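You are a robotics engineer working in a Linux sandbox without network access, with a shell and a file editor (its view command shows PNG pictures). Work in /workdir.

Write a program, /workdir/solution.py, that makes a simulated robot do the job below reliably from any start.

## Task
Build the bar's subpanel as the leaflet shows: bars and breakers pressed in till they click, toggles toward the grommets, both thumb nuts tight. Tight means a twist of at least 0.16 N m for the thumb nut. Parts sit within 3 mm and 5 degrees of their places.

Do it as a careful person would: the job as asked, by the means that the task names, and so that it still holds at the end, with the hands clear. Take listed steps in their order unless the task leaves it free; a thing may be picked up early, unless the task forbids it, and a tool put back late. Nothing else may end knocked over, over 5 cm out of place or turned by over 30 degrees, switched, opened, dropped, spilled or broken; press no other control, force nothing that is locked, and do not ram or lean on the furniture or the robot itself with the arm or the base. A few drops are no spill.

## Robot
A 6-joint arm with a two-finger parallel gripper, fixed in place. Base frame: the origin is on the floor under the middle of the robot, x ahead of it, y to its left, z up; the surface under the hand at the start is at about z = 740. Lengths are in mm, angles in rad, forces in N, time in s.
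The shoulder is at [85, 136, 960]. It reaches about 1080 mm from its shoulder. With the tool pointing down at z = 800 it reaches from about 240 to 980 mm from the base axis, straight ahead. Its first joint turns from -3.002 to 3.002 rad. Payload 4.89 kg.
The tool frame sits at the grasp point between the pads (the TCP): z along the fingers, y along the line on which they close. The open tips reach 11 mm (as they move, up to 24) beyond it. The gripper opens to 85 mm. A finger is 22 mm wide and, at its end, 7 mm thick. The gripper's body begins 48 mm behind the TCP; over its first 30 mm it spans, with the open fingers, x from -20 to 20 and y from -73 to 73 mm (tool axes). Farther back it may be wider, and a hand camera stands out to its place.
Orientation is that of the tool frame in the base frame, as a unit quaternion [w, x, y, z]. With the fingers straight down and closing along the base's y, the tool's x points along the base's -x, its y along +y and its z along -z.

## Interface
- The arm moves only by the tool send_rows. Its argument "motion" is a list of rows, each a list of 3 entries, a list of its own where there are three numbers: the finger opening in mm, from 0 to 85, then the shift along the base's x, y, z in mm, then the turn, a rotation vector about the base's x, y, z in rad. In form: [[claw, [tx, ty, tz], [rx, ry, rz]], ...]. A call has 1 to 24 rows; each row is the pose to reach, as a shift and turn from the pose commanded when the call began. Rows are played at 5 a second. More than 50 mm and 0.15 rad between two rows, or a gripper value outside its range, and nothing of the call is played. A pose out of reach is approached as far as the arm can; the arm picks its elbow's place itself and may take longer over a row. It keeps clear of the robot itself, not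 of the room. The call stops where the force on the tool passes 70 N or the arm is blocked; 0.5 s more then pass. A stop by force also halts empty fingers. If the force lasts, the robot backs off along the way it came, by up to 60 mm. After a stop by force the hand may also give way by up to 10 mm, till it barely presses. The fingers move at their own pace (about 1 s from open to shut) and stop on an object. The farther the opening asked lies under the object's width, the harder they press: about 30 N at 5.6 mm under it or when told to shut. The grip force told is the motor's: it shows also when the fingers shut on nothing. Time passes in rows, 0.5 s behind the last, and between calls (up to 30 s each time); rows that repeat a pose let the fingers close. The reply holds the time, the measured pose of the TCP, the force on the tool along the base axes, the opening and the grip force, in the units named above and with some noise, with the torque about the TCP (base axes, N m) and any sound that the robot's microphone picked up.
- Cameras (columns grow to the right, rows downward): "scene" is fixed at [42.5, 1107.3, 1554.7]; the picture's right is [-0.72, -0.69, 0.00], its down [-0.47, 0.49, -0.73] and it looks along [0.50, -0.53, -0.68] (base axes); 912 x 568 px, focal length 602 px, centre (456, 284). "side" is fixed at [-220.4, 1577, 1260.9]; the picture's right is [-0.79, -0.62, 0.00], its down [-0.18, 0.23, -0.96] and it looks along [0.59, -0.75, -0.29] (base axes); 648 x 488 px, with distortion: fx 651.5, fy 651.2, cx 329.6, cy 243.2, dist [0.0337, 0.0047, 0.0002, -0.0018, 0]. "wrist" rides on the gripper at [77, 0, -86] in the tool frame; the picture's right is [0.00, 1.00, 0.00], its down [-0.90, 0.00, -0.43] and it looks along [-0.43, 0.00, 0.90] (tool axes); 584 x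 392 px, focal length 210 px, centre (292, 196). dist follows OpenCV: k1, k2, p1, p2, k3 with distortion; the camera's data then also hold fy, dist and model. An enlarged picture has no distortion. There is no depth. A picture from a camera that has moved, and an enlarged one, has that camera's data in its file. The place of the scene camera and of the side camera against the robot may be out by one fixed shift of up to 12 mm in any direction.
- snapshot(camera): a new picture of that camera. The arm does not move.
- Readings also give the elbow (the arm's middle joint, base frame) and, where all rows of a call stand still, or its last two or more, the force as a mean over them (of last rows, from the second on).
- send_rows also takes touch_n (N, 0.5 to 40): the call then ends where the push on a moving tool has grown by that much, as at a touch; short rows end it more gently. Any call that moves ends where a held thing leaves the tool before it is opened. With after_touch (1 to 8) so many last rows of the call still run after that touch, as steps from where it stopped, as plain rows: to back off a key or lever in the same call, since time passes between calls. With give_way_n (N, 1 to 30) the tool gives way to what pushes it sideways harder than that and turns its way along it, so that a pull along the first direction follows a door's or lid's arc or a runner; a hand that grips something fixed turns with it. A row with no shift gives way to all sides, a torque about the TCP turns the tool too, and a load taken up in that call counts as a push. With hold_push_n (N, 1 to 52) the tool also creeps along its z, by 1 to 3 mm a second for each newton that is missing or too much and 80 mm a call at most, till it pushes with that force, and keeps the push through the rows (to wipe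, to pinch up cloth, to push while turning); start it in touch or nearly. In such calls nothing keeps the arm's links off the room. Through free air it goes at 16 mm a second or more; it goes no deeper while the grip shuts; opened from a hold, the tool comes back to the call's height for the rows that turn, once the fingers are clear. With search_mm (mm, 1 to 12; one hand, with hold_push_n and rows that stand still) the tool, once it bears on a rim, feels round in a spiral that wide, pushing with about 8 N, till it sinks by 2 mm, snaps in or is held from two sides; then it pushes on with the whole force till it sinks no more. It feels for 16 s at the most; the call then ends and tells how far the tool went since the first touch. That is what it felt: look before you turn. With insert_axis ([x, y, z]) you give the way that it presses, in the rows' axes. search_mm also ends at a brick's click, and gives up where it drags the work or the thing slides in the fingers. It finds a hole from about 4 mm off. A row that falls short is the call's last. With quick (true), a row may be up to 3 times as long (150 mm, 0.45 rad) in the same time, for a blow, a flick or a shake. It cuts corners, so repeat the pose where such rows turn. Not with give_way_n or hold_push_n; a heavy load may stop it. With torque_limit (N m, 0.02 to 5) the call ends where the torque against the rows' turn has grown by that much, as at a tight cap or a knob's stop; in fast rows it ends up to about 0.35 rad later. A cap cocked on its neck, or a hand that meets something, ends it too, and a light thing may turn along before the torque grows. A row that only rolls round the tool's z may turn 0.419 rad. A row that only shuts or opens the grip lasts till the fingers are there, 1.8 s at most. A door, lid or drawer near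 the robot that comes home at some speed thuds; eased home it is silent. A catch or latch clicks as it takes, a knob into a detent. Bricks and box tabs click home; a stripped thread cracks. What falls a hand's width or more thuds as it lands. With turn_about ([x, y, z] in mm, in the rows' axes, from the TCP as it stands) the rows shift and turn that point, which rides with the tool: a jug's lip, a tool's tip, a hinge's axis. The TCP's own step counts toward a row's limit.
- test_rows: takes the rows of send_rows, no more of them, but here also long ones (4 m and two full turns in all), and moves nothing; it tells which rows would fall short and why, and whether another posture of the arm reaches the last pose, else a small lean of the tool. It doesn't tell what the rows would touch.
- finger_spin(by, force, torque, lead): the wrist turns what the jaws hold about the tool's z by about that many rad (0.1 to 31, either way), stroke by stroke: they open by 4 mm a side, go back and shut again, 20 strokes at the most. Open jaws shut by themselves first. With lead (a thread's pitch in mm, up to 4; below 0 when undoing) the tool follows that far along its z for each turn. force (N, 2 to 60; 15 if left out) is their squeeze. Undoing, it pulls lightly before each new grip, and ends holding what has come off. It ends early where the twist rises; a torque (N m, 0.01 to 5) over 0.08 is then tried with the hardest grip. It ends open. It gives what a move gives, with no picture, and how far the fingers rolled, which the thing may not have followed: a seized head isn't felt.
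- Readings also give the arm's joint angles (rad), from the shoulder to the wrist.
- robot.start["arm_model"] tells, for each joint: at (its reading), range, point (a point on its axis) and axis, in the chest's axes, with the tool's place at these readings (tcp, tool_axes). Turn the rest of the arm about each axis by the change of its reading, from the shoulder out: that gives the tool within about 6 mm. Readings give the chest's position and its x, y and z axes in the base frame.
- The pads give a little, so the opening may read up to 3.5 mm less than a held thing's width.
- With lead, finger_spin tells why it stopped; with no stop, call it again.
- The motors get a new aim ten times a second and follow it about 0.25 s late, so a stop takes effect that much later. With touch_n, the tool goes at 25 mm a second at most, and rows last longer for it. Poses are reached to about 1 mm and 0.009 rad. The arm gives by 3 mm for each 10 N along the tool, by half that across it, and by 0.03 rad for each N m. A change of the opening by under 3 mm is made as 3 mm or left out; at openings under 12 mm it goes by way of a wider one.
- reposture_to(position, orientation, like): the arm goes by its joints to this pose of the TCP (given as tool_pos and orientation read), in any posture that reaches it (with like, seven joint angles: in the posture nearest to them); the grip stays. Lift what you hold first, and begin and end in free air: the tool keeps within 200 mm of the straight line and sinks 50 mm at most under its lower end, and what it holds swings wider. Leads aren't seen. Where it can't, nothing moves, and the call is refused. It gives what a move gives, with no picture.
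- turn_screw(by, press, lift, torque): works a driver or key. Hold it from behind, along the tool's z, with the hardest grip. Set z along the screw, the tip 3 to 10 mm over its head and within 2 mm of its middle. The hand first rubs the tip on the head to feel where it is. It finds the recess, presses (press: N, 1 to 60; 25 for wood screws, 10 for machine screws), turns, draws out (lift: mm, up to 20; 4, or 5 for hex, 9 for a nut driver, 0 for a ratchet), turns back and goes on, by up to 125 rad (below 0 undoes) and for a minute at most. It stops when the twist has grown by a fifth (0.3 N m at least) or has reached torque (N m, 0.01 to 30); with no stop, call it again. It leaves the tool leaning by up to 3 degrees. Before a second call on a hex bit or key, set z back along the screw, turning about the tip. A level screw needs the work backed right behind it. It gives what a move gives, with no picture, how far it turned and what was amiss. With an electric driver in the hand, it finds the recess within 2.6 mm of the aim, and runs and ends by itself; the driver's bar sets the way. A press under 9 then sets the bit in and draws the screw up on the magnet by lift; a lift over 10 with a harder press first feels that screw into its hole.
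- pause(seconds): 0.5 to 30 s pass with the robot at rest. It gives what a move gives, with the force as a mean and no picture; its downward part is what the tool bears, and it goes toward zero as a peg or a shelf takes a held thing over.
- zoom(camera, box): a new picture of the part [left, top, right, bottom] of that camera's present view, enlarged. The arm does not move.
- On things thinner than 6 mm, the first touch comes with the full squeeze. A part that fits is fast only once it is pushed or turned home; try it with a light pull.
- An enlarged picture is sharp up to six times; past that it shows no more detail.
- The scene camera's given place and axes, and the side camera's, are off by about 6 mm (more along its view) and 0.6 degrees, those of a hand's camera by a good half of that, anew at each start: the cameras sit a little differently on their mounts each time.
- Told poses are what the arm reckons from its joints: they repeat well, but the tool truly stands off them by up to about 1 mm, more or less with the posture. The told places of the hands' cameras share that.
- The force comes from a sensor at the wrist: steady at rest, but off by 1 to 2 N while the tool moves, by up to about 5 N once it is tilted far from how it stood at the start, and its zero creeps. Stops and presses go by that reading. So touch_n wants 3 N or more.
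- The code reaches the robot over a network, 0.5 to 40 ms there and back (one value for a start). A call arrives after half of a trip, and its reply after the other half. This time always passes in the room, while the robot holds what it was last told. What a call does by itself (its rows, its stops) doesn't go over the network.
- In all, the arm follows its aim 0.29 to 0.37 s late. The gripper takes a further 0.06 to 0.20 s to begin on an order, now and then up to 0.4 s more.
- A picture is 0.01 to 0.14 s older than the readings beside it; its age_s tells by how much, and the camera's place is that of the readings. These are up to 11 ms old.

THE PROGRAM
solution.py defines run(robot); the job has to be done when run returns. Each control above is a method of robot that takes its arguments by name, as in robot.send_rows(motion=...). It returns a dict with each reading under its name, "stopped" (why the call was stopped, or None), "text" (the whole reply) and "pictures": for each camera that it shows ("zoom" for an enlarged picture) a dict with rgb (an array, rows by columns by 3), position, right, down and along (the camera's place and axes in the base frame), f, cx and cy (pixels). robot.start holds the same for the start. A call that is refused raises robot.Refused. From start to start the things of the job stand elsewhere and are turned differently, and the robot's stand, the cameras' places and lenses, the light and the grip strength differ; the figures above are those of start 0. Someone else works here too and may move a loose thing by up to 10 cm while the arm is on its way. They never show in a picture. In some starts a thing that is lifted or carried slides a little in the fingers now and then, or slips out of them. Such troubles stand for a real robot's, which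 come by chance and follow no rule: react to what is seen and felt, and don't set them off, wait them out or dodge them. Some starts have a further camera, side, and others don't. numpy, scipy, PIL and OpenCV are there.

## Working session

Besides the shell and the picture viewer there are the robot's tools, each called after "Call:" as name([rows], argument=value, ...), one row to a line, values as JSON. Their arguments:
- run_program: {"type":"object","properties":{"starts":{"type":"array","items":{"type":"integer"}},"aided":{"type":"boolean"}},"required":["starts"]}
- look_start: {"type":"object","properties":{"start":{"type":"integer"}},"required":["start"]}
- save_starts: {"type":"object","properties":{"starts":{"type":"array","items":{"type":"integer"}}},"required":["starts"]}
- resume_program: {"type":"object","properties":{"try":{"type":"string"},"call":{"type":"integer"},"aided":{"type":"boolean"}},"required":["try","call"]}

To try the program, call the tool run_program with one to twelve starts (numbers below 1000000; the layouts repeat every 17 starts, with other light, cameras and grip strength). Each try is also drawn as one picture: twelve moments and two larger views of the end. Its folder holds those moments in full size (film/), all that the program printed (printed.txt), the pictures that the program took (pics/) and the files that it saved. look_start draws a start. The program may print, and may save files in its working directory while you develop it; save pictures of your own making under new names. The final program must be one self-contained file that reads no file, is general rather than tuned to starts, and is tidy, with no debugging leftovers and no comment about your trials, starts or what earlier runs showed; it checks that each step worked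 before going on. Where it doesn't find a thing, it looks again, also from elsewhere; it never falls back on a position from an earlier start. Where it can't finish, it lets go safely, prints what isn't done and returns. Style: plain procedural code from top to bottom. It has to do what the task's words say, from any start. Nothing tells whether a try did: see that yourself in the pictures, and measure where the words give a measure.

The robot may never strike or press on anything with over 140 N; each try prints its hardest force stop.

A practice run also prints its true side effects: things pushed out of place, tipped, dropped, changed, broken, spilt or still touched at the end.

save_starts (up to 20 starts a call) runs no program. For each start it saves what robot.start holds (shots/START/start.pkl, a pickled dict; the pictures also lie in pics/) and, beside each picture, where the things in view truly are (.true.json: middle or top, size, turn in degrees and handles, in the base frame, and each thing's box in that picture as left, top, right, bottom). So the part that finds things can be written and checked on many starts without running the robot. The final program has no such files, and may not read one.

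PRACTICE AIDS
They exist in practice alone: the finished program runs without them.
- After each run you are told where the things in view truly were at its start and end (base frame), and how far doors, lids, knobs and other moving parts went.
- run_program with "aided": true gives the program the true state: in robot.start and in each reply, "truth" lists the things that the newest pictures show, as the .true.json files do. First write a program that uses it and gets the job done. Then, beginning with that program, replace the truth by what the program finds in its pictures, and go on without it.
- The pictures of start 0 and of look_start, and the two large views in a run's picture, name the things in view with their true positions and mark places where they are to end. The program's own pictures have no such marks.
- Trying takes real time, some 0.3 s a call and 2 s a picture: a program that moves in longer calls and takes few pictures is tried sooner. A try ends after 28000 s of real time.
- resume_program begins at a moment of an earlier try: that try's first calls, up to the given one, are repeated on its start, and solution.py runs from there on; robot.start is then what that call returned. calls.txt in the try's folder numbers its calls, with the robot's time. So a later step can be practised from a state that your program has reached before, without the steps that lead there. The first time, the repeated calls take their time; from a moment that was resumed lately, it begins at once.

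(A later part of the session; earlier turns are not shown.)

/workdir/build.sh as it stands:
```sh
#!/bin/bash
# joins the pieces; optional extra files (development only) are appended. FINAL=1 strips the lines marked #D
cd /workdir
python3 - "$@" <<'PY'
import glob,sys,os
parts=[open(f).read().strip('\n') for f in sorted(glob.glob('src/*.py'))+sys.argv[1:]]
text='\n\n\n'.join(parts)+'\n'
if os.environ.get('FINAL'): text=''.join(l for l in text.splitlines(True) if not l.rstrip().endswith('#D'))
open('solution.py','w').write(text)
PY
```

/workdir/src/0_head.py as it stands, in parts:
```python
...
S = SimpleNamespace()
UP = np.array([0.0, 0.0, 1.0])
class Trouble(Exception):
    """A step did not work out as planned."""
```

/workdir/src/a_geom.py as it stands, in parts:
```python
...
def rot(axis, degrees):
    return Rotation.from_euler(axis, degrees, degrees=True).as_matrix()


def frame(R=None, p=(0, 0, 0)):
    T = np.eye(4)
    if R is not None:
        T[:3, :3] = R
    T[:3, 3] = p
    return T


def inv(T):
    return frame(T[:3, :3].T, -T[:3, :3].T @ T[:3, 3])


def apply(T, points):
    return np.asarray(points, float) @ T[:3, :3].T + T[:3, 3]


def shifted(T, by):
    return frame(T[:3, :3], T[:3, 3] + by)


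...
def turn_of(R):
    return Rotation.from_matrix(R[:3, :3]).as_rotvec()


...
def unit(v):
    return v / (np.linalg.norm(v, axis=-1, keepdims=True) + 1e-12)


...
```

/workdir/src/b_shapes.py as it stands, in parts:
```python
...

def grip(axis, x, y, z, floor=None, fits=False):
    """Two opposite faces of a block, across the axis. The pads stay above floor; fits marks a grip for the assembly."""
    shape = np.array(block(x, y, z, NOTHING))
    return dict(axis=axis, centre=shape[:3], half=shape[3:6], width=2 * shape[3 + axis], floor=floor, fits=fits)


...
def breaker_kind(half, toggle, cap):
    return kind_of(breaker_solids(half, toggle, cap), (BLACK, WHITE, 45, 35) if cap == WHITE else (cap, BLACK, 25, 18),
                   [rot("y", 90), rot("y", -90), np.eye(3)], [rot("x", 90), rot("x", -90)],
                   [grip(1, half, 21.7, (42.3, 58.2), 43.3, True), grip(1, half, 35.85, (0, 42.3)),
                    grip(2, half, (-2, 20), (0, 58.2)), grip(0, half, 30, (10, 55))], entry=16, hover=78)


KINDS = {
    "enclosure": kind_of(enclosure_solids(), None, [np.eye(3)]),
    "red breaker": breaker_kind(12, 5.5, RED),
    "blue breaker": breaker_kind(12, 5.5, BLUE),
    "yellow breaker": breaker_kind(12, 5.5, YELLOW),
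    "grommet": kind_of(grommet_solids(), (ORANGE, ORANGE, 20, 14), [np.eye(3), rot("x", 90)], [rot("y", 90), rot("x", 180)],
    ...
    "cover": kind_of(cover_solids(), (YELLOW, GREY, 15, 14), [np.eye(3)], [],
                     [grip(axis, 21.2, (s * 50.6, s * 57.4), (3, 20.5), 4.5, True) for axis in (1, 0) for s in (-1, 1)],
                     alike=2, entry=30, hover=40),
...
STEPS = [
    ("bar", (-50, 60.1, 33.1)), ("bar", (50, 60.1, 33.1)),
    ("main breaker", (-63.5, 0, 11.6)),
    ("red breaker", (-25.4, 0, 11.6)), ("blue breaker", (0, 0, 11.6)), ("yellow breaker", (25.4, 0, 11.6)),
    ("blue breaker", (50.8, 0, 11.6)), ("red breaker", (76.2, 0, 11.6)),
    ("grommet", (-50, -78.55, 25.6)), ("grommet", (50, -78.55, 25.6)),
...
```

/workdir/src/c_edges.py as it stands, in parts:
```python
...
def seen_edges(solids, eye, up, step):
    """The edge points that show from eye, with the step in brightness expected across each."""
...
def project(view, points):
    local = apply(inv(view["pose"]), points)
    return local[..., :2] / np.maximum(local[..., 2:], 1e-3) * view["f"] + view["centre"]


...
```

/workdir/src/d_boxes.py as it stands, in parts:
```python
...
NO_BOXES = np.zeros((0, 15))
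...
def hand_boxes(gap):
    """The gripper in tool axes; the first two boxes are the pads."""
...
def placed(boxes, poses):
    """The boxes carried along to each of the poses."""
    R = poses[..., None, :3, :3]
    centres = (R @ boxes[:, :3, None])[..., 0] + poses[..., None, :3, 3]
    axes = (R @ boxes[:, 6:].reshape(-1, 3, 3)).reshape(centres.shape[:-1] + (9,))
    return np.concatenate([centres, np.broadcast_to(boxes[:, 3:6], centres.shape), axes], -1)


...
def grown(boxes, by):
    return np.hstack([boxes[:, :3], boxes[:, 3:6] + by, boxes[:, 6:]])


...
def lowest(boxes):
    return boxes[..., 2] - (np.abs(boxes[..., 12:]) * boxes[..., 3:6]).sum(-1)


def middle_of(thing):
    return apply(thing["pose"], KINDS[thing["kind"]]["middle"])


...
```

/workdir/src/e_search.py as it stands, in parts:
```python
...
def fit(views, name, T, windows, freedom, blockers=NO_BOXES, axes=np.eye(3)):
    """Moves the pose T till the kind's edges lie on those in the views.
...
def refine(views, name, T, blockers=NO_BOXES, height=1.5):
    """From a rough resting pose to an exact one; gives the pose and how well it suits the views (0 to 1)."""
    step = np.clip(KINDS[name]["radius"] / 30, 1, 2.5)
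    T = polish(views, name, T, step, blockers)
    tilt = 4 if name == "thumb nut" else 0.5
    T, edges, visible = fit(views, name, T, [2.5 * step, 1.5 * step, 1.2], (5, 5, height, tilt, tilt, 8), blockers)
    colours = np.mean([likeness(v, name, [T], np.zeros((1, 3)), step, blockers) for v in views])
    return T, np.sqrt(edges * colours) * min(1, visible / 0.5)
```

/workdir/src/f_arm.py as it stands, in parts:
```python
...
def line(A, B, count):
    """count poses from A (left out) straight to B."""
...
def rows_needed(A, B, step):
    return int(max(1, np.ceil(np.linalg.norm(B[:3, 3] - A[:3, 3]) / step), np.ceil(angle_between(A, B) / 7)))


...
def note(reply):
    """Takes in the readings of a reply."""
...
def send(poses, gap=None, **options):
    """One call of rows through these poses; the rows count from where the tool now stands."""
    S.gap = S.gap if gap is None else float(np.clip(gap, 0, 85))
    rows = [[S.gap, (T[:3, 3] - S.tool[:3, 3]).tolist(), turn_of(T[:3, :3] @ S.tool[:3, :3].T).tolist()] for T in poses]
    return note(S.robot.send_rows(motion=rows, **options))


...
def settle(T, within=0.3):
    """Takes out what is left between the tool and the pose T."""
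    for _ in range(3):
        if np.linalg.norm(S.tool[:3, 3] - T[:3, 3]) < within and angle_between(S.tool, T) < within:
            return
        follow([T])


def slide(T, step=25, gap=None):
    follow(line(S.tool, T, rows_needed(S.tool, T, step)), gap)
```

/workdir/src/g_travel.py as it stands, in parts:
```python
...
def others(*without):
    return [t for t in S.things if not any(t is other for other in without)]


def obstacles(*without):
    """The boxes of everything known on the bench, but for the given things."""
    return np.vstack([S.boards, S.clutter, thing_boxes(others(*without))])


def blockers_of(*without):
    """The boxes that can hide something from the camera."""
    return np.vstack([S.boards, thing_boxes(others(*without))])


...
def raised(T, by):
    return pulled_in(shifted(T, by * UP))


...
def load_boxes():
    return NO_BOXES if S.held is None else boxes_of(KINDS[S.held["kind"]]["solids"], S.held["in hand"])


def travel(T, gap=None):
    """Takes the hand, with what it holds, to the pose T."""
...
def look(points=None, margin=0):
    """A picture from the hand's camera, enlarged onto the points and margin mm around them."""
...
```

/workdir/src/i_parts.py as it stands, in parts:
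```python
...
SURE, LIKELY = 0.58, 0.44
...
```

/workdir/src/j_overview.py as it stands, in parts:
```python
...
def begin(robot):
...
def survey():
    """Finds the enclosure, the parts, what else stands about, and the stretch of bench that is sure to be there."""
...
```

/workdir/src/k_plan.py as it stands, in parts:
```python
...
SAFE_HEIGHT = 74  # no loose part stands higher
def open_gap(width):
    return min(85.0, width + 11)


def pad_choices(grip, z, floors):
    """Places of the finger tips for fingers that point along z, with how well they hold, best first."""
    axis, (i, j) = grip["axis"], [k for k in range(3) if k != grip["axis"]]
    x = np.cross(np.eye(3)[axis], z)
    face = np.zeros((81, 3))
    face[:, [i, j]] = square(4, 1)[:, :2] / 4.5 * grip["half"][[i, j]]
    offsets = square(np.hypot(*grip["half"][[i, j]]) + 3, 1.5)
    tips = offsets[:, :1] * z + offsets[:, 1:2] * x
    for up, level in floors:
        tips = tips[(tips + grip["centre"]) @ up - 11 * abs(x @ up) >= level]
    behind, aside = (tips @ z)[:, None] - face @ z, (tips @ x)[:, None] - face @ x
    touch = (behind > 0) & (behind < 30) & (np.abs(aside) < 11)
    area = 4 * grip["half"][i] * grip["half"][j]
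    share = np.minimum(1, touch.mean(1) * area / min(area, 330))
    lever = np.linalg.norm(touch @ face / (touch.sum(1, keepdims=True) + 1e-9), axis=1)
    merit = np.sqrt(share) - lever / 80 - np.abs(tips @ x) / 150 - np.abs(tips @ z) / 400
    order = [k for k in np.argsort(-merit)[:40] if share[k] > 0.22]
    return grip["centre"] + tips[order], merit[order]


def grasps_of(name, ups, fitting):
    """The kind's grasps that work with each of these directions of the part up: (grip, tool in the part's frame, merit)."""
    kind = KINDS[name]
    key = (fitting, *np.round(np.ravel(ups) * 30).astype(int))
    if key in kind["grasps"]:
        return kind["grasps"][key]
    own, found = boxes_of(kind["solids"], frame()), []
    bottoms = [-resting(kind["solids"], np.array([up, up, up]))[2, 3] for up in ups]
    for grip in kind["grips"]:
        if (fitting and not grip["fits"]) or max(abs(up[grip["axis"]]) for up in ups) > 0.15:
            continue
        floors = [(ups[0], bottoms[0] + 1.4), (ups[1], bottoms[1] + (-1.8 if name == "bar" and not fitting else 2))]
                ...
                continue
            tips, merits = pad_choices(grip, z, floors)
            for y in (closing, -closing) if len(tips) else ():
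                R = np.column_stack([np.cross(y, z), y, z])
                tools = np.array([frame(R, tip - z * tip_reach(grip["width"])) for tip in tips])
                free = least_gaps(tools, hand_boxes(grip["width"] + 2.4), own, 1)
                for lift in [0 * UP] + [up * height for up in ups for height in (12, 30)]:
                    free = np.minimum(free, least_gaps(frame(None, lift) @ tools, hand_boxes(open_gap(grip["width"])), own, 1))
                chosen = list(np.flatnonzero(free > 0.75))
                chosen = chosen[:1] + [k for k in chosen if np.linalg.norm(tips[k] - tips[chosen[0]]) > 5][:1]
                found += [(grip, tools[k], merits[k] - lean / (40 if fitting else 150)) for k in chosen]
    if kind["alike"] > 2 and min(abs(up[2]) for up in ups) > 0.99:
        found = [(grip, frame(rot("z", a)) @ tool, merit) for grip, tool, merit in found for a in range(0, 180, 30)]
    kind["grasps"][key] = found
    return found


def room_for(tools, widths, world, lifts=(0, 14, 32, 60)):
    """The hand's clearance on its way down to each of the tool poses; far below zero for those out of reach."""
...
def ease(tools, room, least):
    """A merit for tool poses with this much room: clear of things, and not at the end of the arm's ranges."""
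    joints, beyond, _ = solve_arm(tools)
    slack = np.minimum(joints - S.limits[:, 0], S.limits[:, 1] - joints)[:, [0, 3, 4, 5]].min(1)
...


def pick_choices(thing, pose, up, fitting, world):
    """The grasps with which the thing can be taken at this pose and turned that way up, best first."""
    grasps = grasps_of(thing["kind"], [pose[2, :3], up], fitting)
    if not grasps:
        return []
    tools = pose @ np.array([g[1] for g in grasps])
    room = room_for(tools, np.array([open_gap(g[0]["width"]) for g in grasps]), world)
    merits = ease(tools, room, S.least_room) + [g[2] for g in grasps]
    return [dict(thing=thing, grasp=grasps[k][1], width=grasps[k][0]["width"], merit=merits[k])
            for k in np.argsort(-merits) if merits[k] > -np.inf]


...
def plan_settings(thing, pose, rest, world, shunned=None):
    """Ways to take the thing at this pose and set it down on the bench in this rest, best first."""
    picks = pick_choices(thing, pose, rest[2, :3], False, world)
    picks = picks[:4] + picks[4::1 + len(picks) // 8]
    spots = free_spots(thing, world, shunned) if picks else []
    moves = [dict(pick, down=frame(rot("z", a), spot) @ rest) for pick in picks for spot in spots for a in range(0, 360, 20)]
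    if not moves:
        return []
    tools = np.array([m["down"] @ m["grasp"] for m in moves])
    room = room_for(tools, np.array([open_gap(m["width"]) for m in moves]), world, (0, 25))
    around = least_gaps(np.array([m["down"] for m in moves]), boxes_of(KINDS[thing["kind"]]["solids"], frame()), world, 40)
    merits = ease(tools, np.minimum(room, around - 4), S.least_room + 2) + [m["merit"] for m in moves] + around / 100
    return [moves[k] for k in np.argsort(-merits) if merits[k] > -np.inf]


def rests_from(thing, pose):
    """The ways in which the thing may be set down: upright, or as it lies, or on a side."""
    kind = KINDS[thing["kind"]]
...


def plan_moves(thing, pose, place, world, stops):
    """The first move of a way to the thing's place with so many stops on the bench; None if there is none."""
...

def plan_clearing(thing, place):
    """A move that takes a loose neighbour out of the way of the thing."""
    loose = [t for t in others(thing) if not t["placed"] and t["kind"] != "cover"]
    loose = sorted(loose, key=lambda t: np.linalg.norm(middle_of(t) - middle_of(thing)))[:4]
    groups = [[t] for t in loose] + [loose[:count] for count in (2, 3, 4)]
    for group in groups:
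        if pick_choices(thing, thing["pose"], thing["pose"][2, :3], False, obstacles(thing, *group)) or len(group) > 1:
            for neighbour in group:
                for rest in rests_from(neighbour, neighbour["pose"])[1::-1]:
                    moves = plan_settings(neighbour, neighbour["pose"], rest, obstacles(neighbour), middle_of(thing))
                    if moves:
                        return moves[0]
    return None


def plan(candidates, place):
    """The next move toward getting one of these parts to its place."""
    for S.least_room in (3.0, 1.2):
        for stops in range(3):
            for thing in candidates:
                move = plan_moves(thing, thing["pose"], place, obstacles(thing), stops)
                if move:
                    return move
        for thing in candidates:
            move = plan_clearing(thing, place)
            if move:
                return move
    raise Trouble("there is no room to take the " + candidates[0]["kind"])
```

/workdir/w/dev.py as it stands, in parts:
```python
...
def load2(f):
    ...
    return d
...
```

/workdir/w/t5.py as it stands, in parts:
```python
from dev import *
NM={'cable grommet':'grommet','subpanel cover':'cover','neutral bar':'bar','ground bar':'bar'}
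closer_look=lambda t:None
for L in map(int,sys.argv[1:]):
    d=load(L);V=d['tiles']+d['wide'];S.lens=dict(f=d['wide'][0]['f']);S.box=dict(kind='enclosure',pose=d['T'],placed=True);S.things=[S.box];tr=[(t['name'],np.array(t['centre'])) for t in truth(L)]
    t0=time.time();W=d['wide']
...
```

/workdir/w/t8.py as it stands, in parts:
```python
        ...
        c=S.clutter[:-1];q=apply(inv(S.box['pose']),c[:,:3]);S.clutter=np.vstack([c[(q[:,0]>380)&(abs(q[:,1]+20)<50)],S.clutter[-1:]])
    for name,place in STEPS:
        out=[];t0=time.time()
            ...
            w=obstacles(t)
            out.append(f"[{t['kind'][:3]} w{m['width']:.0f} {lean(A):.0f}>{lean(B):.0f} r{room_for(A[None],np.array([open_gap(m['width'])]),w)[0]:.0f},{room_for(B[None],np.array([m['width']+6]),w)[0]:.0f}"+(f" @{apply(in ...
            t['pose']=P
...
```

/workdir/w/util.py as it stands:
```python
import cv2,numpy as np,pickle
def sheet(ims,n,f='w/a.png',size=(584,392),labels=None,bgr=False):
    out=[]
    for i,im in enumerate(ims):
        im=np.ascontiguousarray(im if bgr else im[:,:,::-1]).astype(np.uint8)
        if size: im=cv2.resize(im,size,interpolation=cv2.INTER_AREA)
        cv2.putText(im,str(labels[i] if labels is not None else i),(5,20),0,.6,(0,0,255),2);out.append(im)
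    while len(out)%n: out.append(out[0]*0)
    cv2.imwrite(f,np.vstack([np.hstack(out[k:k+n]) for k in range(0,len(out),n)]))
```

```bash
cd /workdir && python3 - <<'E'
s=open('src/k_plan.py').read()
s=s.replace("return min(85.0, width + 11)","return min(85.0, width + (6 if S.cramped else 11))")
s=s.replace("order = [k for k in np.argsort(-merit)[:40] if share[k] > 0.22]","""order = []
    for k in np.argsort(-merit):
        if share[k] > 0.22 and len(order) < 40 and np.linalg.norm(tips[order] - tips[k], axis=1).min(initial=9) > 2.5 * S.cramped:
            order.append(k)""")
s=s.replace("key = (fitting, *np.round","key = (fitting, S.cramped, *np.round")
s=s.replace("""                chosen = list(np.flatnonzero(free > 0.75))
                chosen = chosen[:1] + [k for k in chosen if np.linalg.norm(tips[k] - tips[chosen[0]]) > 5][:1]
                found += [(grip, tools[k], merits[k] - lean / (40 if fitting else 150)) for k in chosen]
""","""                chosen = []
                for k in np.flatnonzero(free > 0.75):
                    if len(chosen) < (12 if S.cramped else 2) and np.linalg.norm(tips[chosen] - tips[k], axis=1).min(initial=9) > 4:
                        chosen.append(k)
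                found += [(grip, tools[k], merits[k] + grip["liking"] - lean / (40 if fitting else 150)) for k in chosen]
""")
s=s.replace("ease(tools, room, S.least_room) +","ease(tools, room, 1.2 if S.cramped else 3) +").replace("S.least_room + 2)","3 if S.cramped else 5)")
i=s.index('def plan_clearing')
s=s[:i]+'''def plan_clearing(thing, place):
    """A move that takes a loose neighbour out of the thing's way; None if that would not help."""
    loose = [t for t in others(thing) if not t["placed"] and t["kind"] != "cover"]
    loose = sorted(loose, key=lambda t: np.linalg.norm(middle_of(t) - middle_of(thing)))[:4]
    for group in [[t] for t in loose] + [loose[:count] for count in range(2, len(loose) + 1)]:
        if any(plan_moves(thing, thing["pose"], place, obstacles(thing, *group), stops) for stops in range(3)):
            for neighbour in group:
                for rest in rests_from(neighbour, neighbour["pose"])[1::-1]:
                    moves = plan_settings(neighbour, neighbour["pose"], rest, obstacles(neighbour), middle_of(thing))
                    if moves:
                        return moves[0]
    return None


def plan(candidates, place):
    """The next move toward getting one of these parts to its place; narrow grasps come last."""
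    for S.cramped in (False, True):
        for stops in range(3):
            for thing in candidates:
                move = plan_moves(thing, thing["pose"], place, obstacles(thing), stops)
                if move:
                    return move
        for thing in candidates:
            move = plan_clearing(thing, place)
            if move:
                return move
    raise Trouble("there is no room to take the " + candidates[0]["kind"])
'''
open('src/k_plan.py','w').write(s)
s=open('src/b_shapes.py').read()
s=s.replace("def grip(axis, x, y, z, floor=None, fits=False):","def grip(axis, x, y, z, floor=None, fits=False, liking=0):").replace("floor=floor, fits=fits)","floor=floor, fits=fits, liking=liking)")
s=s.replace("4.5, True) for axis","4.5, True, axis) for axis")
s=s.replace("grip(1, half, 35.85, (0, 42.3)),","grip(1, half, 35.85, (0, 42.3), liking=0.2),")
open('src/b_shapes.py','w').write(s)
s=open('src/e_search.py').read()
s=s.replace('''    colours = np.mean([likeness''','''    if name == "thumb nut" and abs(T[2, 2]) < 0.7:
        level = unit(np.cross(UP, T[:3, 2]))
        T = frame(np.column_stack([level, np.cross(T[:3, 2], level), T[:3, 2]]), T[:3, 3])
    colours = np.mean([likeness''')
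open('src/e_search.py','w').write(s)
s=open('w/t8.py').read()
s=s.replace("    for name,place in STEPS:","""    for t in S.things:
        if t['kind']=='thumb nut':
            T=t['pose'];l=unit(np.cross(UP,T[:3,2]));t['pose']=frame(np.column_stack([l,np.cross(T[:3,2],l),T[:3,2]]),T[:3,3])
    for name,place in STEPS:""").replace("""f"[{t['kind'][:3]} w""","""f"[{'!'*S.cramped}{t['kind'][:3]} w""")
open('w/t8.py','w').write(s)
E
cat > src/l_hands.py <<'E'
# ---------------------------------------------------------------- taking parts and setting them down


def hover_over(T, gap, load=NO_BOXES):
    """The pose over T at which the hand and its load pass above every loose part."""
    return raised(T, max(30, S.bench + SAFE_HEIGHT - lowest(placed(np.vstack([hand_boxes(gap), load]), T)).min()))


def feel_down(T, force, step):
    """Goes straight toward T till the push has grown by force; tells whether it met something."""
    count = min(24, rows_needed(S.tool, T, step))
    return bool(send(line(S.tool, T, count), touch_n=force)["stopped"])


def set_gap(gap):
    return send([S.tool], gap)


def holds():
    return abs(S.reply["finger_gap"] - S.held["width"] + 1) < 3.5 and S.reply["finger_force"] > 5


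def measure_held():
    """Fits the held part in a picture, and so learns how it sits between the fingers."""
    thing = S.held
    kind = KINDS[thing["kind"]]
    if not holds():
        raise Trouble("the " + thing["kind"] + " slipped out of the fingers")
    view = look(apply(S.tool @ thing["in hand"], kind["middle"]), min(kind["radius"] + 12, 110))
    best = (0, None)
    for x, z, turn in [(0, 0, 0)] + [(x, z, turn) for x in (0, -6, 6) for z in (0, 6) for turn in (0, -12, 12)][1:]:
        start = S.tool @ frame(rot("y", turn), [x, 0, z]) @ thing["in hand"]
        T, quality, _ = fit([view], thing["kind"], start, [4, 2.5, 1.5, 0.9, 0.7], (5, 1.5, 5, 1, 10, 1), axes=S.tool[:3, :3])
        best = max(best, (quality, T), key=lambda f: f[0])
        if best[0] > 0.6:
            break
    say("held", best[0], step_of(thing["in hand"], inv(S.tool) @ best[1], S.tool[:3, :3] * 0 + np.eye(3), kind["middle"]))  #D
    shot(view, (thing["kind"], best[1]))  #D
    if best[0] < 0.3:
        raise Trouble("the " + thing["kind"] + " does not sit well in the fingers")
    thing["in hand"] = inv(S.tool) @ best[1]


def take(move):
    """Checks from just above that the part is where it should be, grips it and lifts it."""
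    thing, width = move["thing"], move["width"]
    kind, gap = KINDS[thing["kind"]], open_gap(width)
    travel(hover_over(thing["pose"] @ move["grasp"], gap), gap)
    view = look(middle_of(thing), kind["radius"] + 22)
    T, quality = refine([view], thing["kind"], thing["pose"], blockers_of(thing), height=0.6)
    say("take", thing["kind"], width, quality, step_of(thing["pose"], T, np.eye(3), kind["middle"]))  #D
    shot(view, (thing["kind"], T))  #D
    if quality < LIKELY:
        thing["doubtful"] = True
        raise Trouble("the " + thing["kind"] + " is not where it was")
    thing["pose"], target = T, T @ move["grasp"]
    if room_for(target[None], np.array([gap]), obstacles(thing))[0] < 0.3:
        raise Trouble("the " + thing["kind"] + " has less room than it seemed")
    thing["doubtful"] = True
    above = hover_over(target, gap)
    slide(above)
    if feel_down(target, 6, 5) and np.linalg.norm(S.tool[:3, 3] - target[:3, 3]) > 3:
        slide(above)
        raise Trouble("the fingers met something beside the " + thing["kind"])
    settle(target, 0.6)
    set_gap(width - 7)
    thing.update({"in hand": inv(S.tool) @ T, "width": width})
    S.held = thing
    say("shut", S.reply["finger_gap"], S.reply["finger_force"], S.force)  #D
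    if not holds():
        S.held = None
        set_gap(gap)
        slide(above)
        raise Trouble("the fingers missed the " + thing["kind"])
    slide(raised(S.tool, 10), 5)
    slide(hover_over(target, width, load_boxes()), 15)
    say("up", S.reply["finger_gap"], S.force)  #D


def release(gap):
    """Opens the fingers and leaves the part where it is."""
    thing, S.held = S.held, None
    thing["pose"] = S.tool @ thing["in hand"]
    set_gap(gap)


def set_down(move):
    """Stands the held part on the bench at the planned pose and draws the hand away."""
    thing, width = move["thing"], move["width"]
    travel(hover_over(move["down"] @ inv(thing["in hand"]), width, load_boxes()))
    measure_held()
    target = move["down"] @ inv(thing["in hand"])
    target = shifted(target, max(0, S.bench - lowest(placed(hand_boxes(width), target)).min()) * UP)
    if room_for(target[None], np.array([open_gap(width)]), obstacles(thing))[0] < 0:
        raise Trouble("the " + thing["kind"] + " has shifted too far in the fingers")
    slide(hover_over(target, width, load_boxes()))
    met = feel_down(shifted(target, 4 * UP), 6, 5) or feel_down(shifted(target, -3 * UP), 3, 0.7)
    say("down", met, S.tool[2, 3] - target[2, 3], S.force, S.reply["finger_gap"])  #D
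    if not holds() or S.tool[2, 3] > target[2, 3] + 7:
        slide(hover_over(target, width, load_boxes()))
        raise Trouble("the " + thing["kind"] + " could not be set down")
    release(open_gap(width))
    thing.update(pose=move["down"], doubtful=False)
    slide(raised(S.tool, 12), 6)
    slide(hover_over(target, S.gap), 20)
E
cat > src/m_fit.py <<'E'
# ---------------------------------------------------------------- putting parts in their places


def measure_box(view):
    """The enclosure's pose as the hand's camera sees it from here; the arm's reckoning differs a little with its posture."""
    held = placed(load_boxes(), S.tool)
    blockers = np.vstack([blockers_of(S.box, S.held), grown(held, 1)])
    T, quality, visible = fit([view], "enclosure", S.box["pose"], [3, 2, 1.2, 0.8], (3, 3, 0.6, 0.1, 0.1, 0.4), blockers)
    say("box", quality, visible, step_of(S.box["pose"], T, S.box["pose"][:3, :3], np.zeros(3)))  #D
    shot(view, ("enclosure", T))  #D
    return T if quality > 0.4 and visible > 0.1 else S.box["pose"]


def aim(move):
    """The tool pose at which the held part, as it now sits in the fingers, is at its place."""
    measure_held()
    box = measure_box(look(apply(S.box["pose"], move["place"][:3, 3]), 85))
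    return box @ move["place"] @ inv(S.held["in hand"])


def bring_over(move):
    """Brings the held part to just over its place, and gives the tool pose at which it is home."""
    kind = KINDS[move["thing"]["kind"]]
    travel(shifted(S.box["pose"] @ move["place"] @ inv(S.held["in hand"]), kind["hover"] * UP))
    home = aim(move)
    slide(shifted(home, kind["hover"] * UP))
    if feel_down(shifted(home, kind["entry"] * UP), 6, 5):
        raise Trouble("the " + move["thing"]["kind"] + " met something over its place")
    home = aim(move)
    settle(shifted(home, kind["entry"] * UP), 0.25)
    return home
E
cat > w/dbg.py <<'E'
import pickle, time
T0 = time.time()


def say(*words):
    def short(w):
        if isinstance(w, (np.ndarray, list, tuple)): return "(" + " ".join(short(x) for x in w) + ")"
        return f"{w:.2f}".rstrip("0").rstrip(".") if isinstance(w, (float, np.floating)) else str(w)
    with open("log.txt", "a") as f: print(f"{S.reply['t']:.0f}s", *map(short, words), file=f)


def step_of(A, B, axes, middle):
    return np.round(np.concatenate([axes.T @ (apply(B, middle) - apply(A, middle)), np.degrees(axes.T @ turn_of(B[:3, :3] @ A[:3, :3].T))]), 1)


SHOTS = [0]


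def shot(view, *fits):
    im = view["rgb"].copy()
    for name, T in fits:
        if T is None: continue
        sc = view["f"] / np.linalg.norm(view["pose"][:3, 3] - T[:3, 3])
        P = seen_edges(KINDS[name]["solids"], apply(inv(T), view["pose"][:3, 3]), T[2, :3], 7 / sc)[0]
        for u in project(view, apply(T, P)):
            if abs(u).max() < 5000: cv2.circle(im, tuple(np.round(u * 16).astype(int).tolist()), 10, (0, 255, 0), -1, cv2.LINE_AA, 4)
    SHOTS[0] += 1
    cv2.imwrite(f"s{SHOTS[0]:03d}_{S.reply['t']:.0f}.jpg", im[..., ::-1])


def save_state(name="state.pkl"):
    pickle.dump(dict(things=S.things, boards=S.boards, clutter=S.clutter, hull=S.free_bench, err=S.camera_error, gap=S.gap), open(name, "wb"))
E
cat > w/exp.py <<'E'
def trace(tag, home):
    r = S.reply
    say(tag, "dz", S.tool[2, 3] - home[2, 3], "dxy", S.tool[:2, 3] - home[:2, 3], "F", S.force, "gap", r["finger_gap"], r["stopped"], "|", [l for l in r["text"].split("\n") if not any(l.startswith(k) for k in ("t:", "tool_pos", "orientation", "ft_force", "moment", "finger_", "joint", "elbow", "chest", "mean"))])


def run(robot):
    begin(robot)
    survey()
    save_state()
    for name, place in STEPS:
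        while True:
            cand = [t for t in S.things if t["kind"] == name and not t["placed"]][:1 if name == "bar" else 2]
            move = plan(cand, place)
            take(move)
            if "down" in move:
                set_down(move)
                continue
            home = bring_over(move)
            met = feel_down(shifted(home, -1 * UP), 5, 1)
            trace("feel", home)
            if name == "thumb nut":
                save_state("nut.pkl")
                shot(look(apply(S.box["pose"], place), 50))
                for k in range(3):
                    note(S.robot.finger_spin(by=12.0, force=15, torque=0.22, lead=1.0))
                    trace("spin", home)
                    shot(look(apply(S.box["pose"], place), 50))
                S.gap = 34
            else:
                for f in (10, 20, 30):
                    if "click" in S.reply["text"]: break
                    send([S.tool] * 5, hold_push_n=f)
                    trace(f"push {f}", home)
                send([shifted(S.tool, max(0, S.force[2] - 3) * 0.3 * UP)] * 2)
                trace("eased", home)
            thing = S.held
            release(move["width"] + 6)
            thing.update(pose=S.box["pose"] @ move["place"], placed=True)
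            slide(raised(S.tool, 12), 6)
            slide(raised(S.tool, 45), 20)
            view = look(apply(S.box["pose"], place), 70)
            box = measure_box(view)
            T, q, vis = fit([view], name, box @ move["place"], [4, 2.5, 1.5, 1], (3, 3, 6, 3, 3, 3), blockers_of(thing))
            say("CHECK", name, q, vis, step_of(box @ move["place"], T, box[:3, :3], np.zeros(3)))
            shot(view, (name, T))
            break
E
./build.sh w/dbg.py w/exp.py
export OMP_NUM_THREADS=1 OPENBLAS_NUM_THREADS=1; (python3 w/t8.py runs/010_start21/survey.pkl > w/o1 2>&1 & python3 w/t8.py runs/010_start32/survey.pkl > w/o2 2>&1; wait); tail -n 5 w/o1 w/o2
```

```text
==> w/o1 <==
   [gro w16 0>0 r15,9] 0s
   [gro w16 -0>0 r15,9] 0s
   [cov w7 0>0 r8,7] 1s
   [thu w24 61>61 r4,6 @[ 311. -145.]] [thu w24 -44>38 r15,15 @[ 280. -110.]] [thu w24 0>0 r15,13] 6s
   there is no room to take the thumb nut 1s

==> w/o2 <==
   [gro w16 0>0 r12,9] 0s
   [!gro w16 7>7 r2,9] 3s
   [cov w42 -22>-22 r8,12] 1s
   [thu w24 -38>45 r15,15 @[297.  10.]] [thu w24 -8>-7 r15,12] 2s
   [thu w24 38>-45 r15,15 @[297.  10.]] [thu w24 0>0 r15,13] 3s
```

Call:
run_program(starts=[24], aided=true)

```text
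start 24: the program crashed; ended at 129 s after 118 calls; force stops 0; side effects: none; picture: runs/011_start24/film.png
truly, at the start (base frame, mm): cable grommet middle [425.0, 423.0, 755.0], turned -141.0 degrees; cable grommet middle [336.0, 408.0, 755.0], turned 25.0 degrees; subpanel cover middle [392.0, 864.0, 762.0], turned 176.0 degrees; main breaker middle [504.0, 275.0, 765.0], turned 38.0 degrees; red breaker middle [625.0, 482.0, 774.0], turned -4.0 degrees; blue breaker middle [378.0, 203.0, 752.0], turned 96.0 degrees; yellow breaker middle [535.0, 409.0, 774.0], turned 95.0 degrees; blue breaker middle [314.0, 617.0, 752.0], turned -21.0 degrees; red breaker middle [321.0, 316.0, 752.0], turned -88.0 degrees; neutral bar middle [409.0, 633.0, 746.0], turned 36.0 degrees; ground bar middle [367.0, 508.0, 746.0], turned 131.0 degrees; thumb nut middle [611.0, 333.0, 751.0], turned -171.0 degrees; thumb nut middle [409.0, 363.0, 751.0], turned 54.0 degrees
truly, at the end (base frame, mm): cable grommet middle [425.0, 423.0, 755.0], turned -141.0 degrees; cable grommet middle [336.0, 408.0, 755.0], turned 25.0 degrees; subpanel cover middle [392.0, 864.0, 762.0], turned 176.0 degrees; main breaker middle [504.0, 275.0, 765.0], turned 38.0 degrees; red breaker middle [625.0, 482.0, 774.0], turned -4.0 degrees; blue breaker middle [378.0, 203.0, 752.0], turned 96.0 degrees; yellow breaker middle [535.0, 409.0, 774.0], turned 95.0 degrees; blue breaker middle [314.0, 617.0, 752.0], turned -21.0 degrees; red breaker middle [321.0, 316.0, 752.0], turned -88.0 degrees; neutral bar middle [409.0, 633.0, 746.0], turned 36.0 degrees; ground bar middle [367.0, 508.0, 746.0], turned 131.0 degrees; thumb nut middle [611.0, 333.0, 751.0], turned -171.0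 degrees; thumb nut middle [409.0, 363.0, 751.0], turned 54.0 degrees
Traceback (most recent call last):
  File "solution.py", line 1639, in run
    survey()
    ~~~~~~^^
  File "solution.py", line 1240, in survey
    groups = [group for x, y in tiles for group in [look_over(apply(S.box["pose"], [x, y, 0]))] if group]
                                                    ~~~~~~~~~^^^^^^^^^^^^^^^^^^^^^^^^^^^^^^^^^
  File "solution.py", line 1198, in look_over
    if not any(go_look(spot, distance, [outward(spot)]) for distance in (440, 520, 620)):
           ~~~^^^^^^^^^^^^^^^^^^^^^^^^^^^^^^^^^^^^^^^^^^^^^^^^^^^^^^^^^^^^^^^^^^^^^^^^^^
  File "solution.py", line 1198, in <genexpr>
    if not any(go_look(spot, distance, [outward(spot)]) for distance in (440, 520, 620)):
               ~~~~~~~^^^^^^^^^^^^^^^^^^^^^^^^^^^^^^^^^
  File "solution.py", line 938, in go_look
    follow(way)
    ~~~~~~^^^^^
  File "solution.py", line 812, in follow
    raise Trouble("the arm did not get where it was sent")
<run_path>.Trouble: the arm did not get where it was sent
```

```bash
cd /workdir && tail -n 22 runs/011_start24/calls.txt | cut -c1-260; ls runs/011_start24; wc -l solution.py
```

```text
97 115.0 s send_rows
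98 115.0 s zoom
99 115.0 s zoom
100 116.3 s send_rows
101 116.3 s zoom
102 117.7 s send_rows
103 117.7 s zoom
104 119.9 s send_rows
105 120.0 s zoom
106 120.0 s zoom
107 121.2 s send_rows
108 121.2 s zoom
109 122.5 s send_rows
110 122.5 s zoom
111 125.0 s send_rows
112 125.0 s zoom
113 125.0 s zoom
114 126.2 s send_rows
115 126.2 s zoom
116 127.5 s send_rows
117 127.5 s zoom
118 128.8 s send_rows
calls.txt
film
film.png
pics
printed.txt
solution.py
1677 solution.py
```

View /workdir/runs/011_start24/film.png

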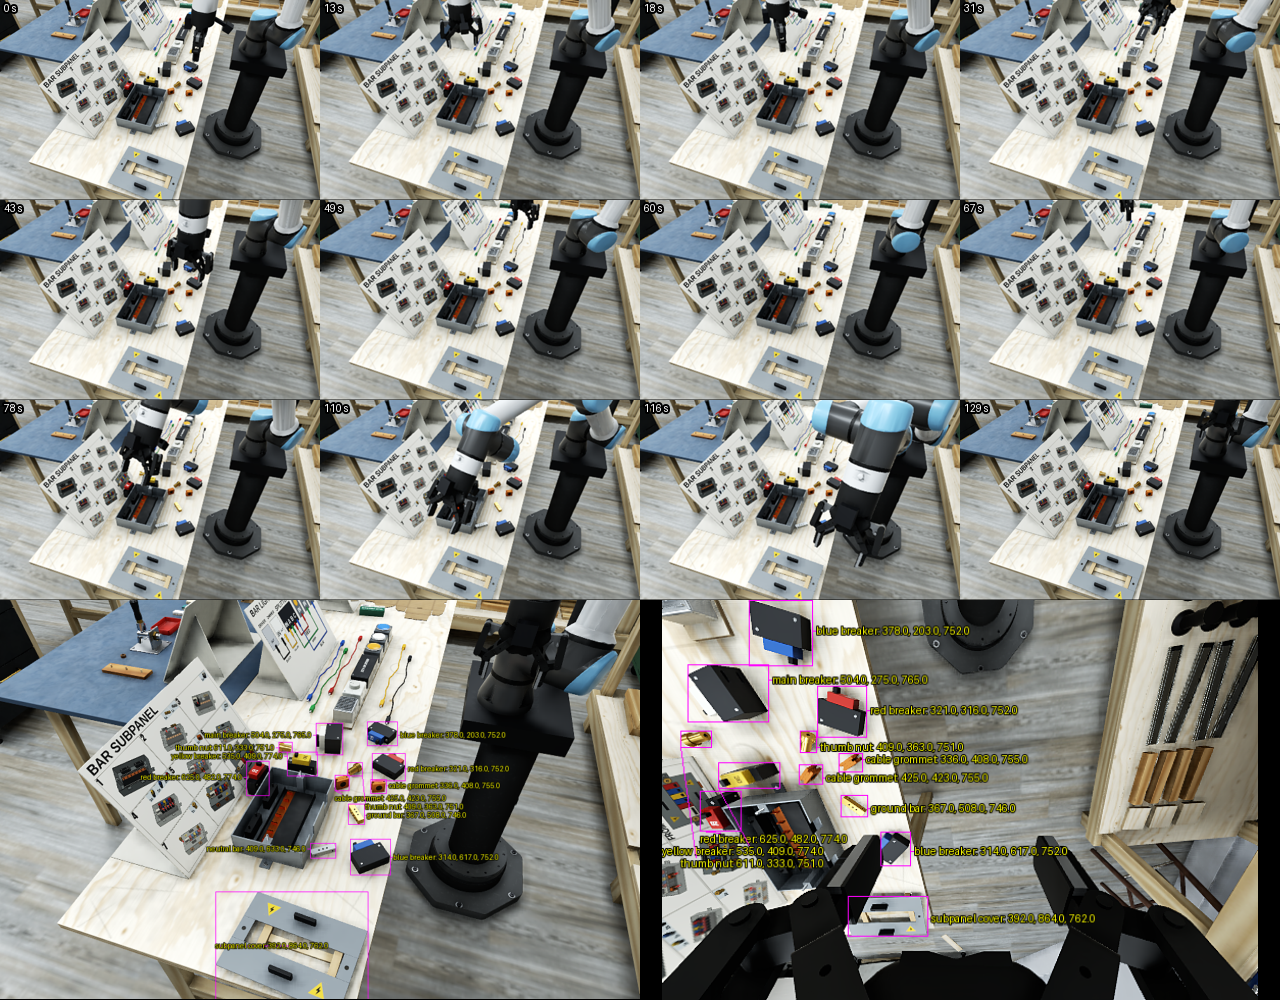

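```bash
cd /workdir && sed -i 's/^closer_look=lambda t:None/import dev;dev.closer_look=lambda t:None/' w/t5.py && sed -i "s/S.things=\[S.box\];/S.things=[S.box];/" w/t5.py && export OMP_NUM_THREADS=1 OPENBLAS_NUM_THREADS=1; (python3 w/t5.py 4 5 6 7 8 > w/o1 2>&1 & python3 w/t5.py 13 14 15 16 > w/o2 2>&1; wait); cat w/o1 w/o2
cat > w/t9.py <<'E'
from dev import *
S.chance=np.random.default_rng(0);S.variety=0;S.cramped=False
d=load2('runs/010_start21/survey.pkl');S.clutter=S.clutter[-1:]
for t in S.things:
    if t['kind']=='thumb nut':
        T=t['pose'];l=unit(np.cross(UP,T[:3,2]));t['pose']=frame(np.column_stack([l,np.cross(T[:3,2],l),T[:3,2]]),T[:3,3])
        print(t['pose'],len(grasps_of('thumb nut',[t['pose'][2,:3]]*2,False)),len(grasps_of('thumb nut',[t['pose'][2,:3],UP],False)))
for a in (82,86,90):
    up=rot('x',a)[2];G=grasps_of('thumb nut',[up,UP],False);print(a,[(round(np.degrees(np.arccos(-g[1][:3,2]@up))),round(g[2],2)) for g in G])
E
python3 w/t9.py
```

```text
4 True 2 red83 red81 blu86 blu79 yel80 gro69 gro64 cov59 mai70 thu57 thu56 bar60n-0.01 bar55g0.32 12+21s
5 True 2 red86 red69 blu73 blu72 yel75 gro73 gro60 cov63 mai73 thu64 thu57 bar64g0.41 bar54n-0.11 11+15s
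6 True 2 red88 red85 blu82 blu78 yel82 gro80 gro80 cov64 mai80 thu72 thu68 bar70n-0.08 bar69g0.15 12+8s
7 True 2 red83 red67 blu77 blu76 yel68 gro68 gro58 cov59 mai77 thu61 thu58 bar64g0.48 bar59n-0.10 10+9s
8 True 2 red76 red75 blu80 blu73 yel85(!3) gro76(!3) gro68(!3) cov59 mai76 thu64(!3) thu60 bar66n-0.08 bar64g0.40 10+9s
13 True 2 red71 red65 blu70 blu57 yel65 gro58(!5) gro52 cov55 mai63 thu48 thu47 bar56(!4)g0.11 bar46(!3)n-0.06 12+25s
14 True 4 red86 red84 blu84 blu84 yel83 gro72 gro69 cov61 mai81 thu68 thu65 bar72n-0.08 bar67g0.22 11+9s
15 True 2 red81 red70 blu73 blu70 yel76 gro66 gro63 cov58 mai67 thu64 thu59 bar68n-0.07 bar63g0.36 11+15s
16 True 2 red76 red74(!3) blu74(!3) blu73 yel68(!3) gro76 gro73 cov65 mai74(!3) thu69 thu62 bar59n-0.08 bar58g0.12 10+11s
[[  -0.2    -0.14    0.97  758.39]
 [   0.98   -0.03    0.19 -522.82]
 [   0.      0.99    0.14  748.72]
 [   0.      0.      0.      1.  ]] 140 52
[[  -0.07   -0.15    0.99  673.39]
 [   1.     -0.01    0.07 -302.01]
 [   0.      0.99    0.15  748.41]
 [   0.      0.      0.      1.  ]] 140 52
82 [(15, np.float64(0.36)), (15, np.float64(0.36)), (22, np.float64(0.4)), (22, np.float64(0.4)), (29, np.float64(0.43)), (29, np.float64(0.43)), (37, np.float64(0.34)), (37, np.float64(0.34)), (44, np.float64(0.34)), (44, np.float64(0.34)), (52, np.float64(0.18)), (52, np.float64(0.18)), (60, np.float64(0.27)), (60, np.float64(0.11)), (60, np.float64(0.27)), (60, np.float64(0.11)), (67, np.float64(0.22)), (67, np.float64(0.05)), (67, np.float64(0.22)), (67, np.float64(0.05)), (15, np.float64(0.54)), (15, np.float64(0.53)), (15, np.float64(0.54)), (15, np.float64(0.53)), (22, np.float64(0.59)), (22, np.float64(0.56)), (22, np.float64(0.59)), (22, np.float64(0.56)), (29, np.float64(0.64)), (29, np.float64(0.61)), (29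, np.float64(0.64)), (29, np.float64(0.61)), (37, np.float64(0.69)), (37, np.float64(0.66)), (37, np.float64(0.69)), (37, np.float64(0.66)), (44, np.float64(0.69)), (44, np.float64(0.67)), (44, np.float64(0.69)), (44, np.float64(0.67)), (52, np.float64(0.63)), (52, np.float64(0.6)), (52, np.float64(0.63)), (52, np.float64(0.6)), (60, np.float64(0.58)), (60, np.float64(0.55)), (60, np.float64(0.58)), (60, np.float64(0.55)), (67, np.float64(0.53)), (67, np.float64(0.5)), (67, np.float64(0.53)), (67, np.float64(0.5))]
86 [(19, np.float64(0.36)), (19, np.float64(0.36)), (26, np.float64(0.4)), (26, np.float64(0.4)), (34, np.float64(0.28)), (34, np.float64(0.28)), (41, np.float64(0.16)), (41, np.float64(0.16)), (48, np.float64(0.18)), (48, np.float64(0.18)), (56, np.float64(0.16)), (56, np.float64(0.16)), (64, np.float64(0.1)), (64, np.float64(-0.04)), (64, np.float64(0.1)), (64, np.float64(-0.04)), (19, np.float64(0.54)), (19, np.float64(0.53)), (19, np.float64(0.54)), (19, np.float64(0.53)), (26, np.float64(0.59)), (26, np.float64(0.56)), (26, np.float64(0.59)), (26, np.float64(0.56)), (34, np.float64(0.64)), (34, np.float64(0.61)), (34, np.float64(0.64)), (34, np.float64(0.61)), (41, np.float64(0.69)), (41, np.float64(0.66)), (41, np.float64(0.69)), (41, np.float64(0.66)), (48, np.float64(0.66)), (48, np.float64(0.63)), (48, np.float64(0.66)), (48, np.float64(0.63)), (56, np.float64(0.59)), (56, np.float64(0.56)), (56, np.float64(0.59)), (56, np.float64(0.56)), (64, np.float64(0.54)), (64, np.float64(0.51)), (64, np.float64(0.54)), (64, np.float64(0.51))]
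90 [(22, np.float64(0.36)), (22, np.float64(0.36)), (30, np.float64(0.4)), (30, np.float64(0.4)), (37, np.float64(0.28)), (37, np.float64(0.28)), (45, np.float64(0.16)), (45, np.float64(0.16)), (52, np.float64(0.16)), (52, np.float64(0.16)), (60, np.float64(0.13)), (60, np.float64(0.13)), (68, np.float64(0.08)), (68, np.float64(-0.07)), (68, np.float64(0.08)), (68, np.float64(-0.07)), (22, np.float64(0.54)), (22, np.float64(0.52)), (22, np.float64(0.54)), (22, np.float64(0.52)), (30, np.float64(0.59)), (30, np.float64(0.56)), (30, np.float64(0.59)), (30, np.float64(0.56)), (37, np.float64(0.64)), (37, np.float64(0.61)), (37, np.float64(0.64)), (37, np.float64(0.61)), (45, np.float64(0.68)), (45, np.float64(0.65)), (45, np.float64(0.68)), (45, np.float64(0.65)), (52, np.float64(0.63)), (52, np.float64(0.6)), (52, np.float64(0.63)), (52, np.float64(0.6)), (60, np.float64(0.57)), (60, np.float64(0.54)), (60, np.float64(0.57)), (60, np.float64(0.54)), (68, np.float64(0.51)), (68, np.float64(0.49)), (68, np.float64(0.51)), (68, np.float64(0.49))]
```

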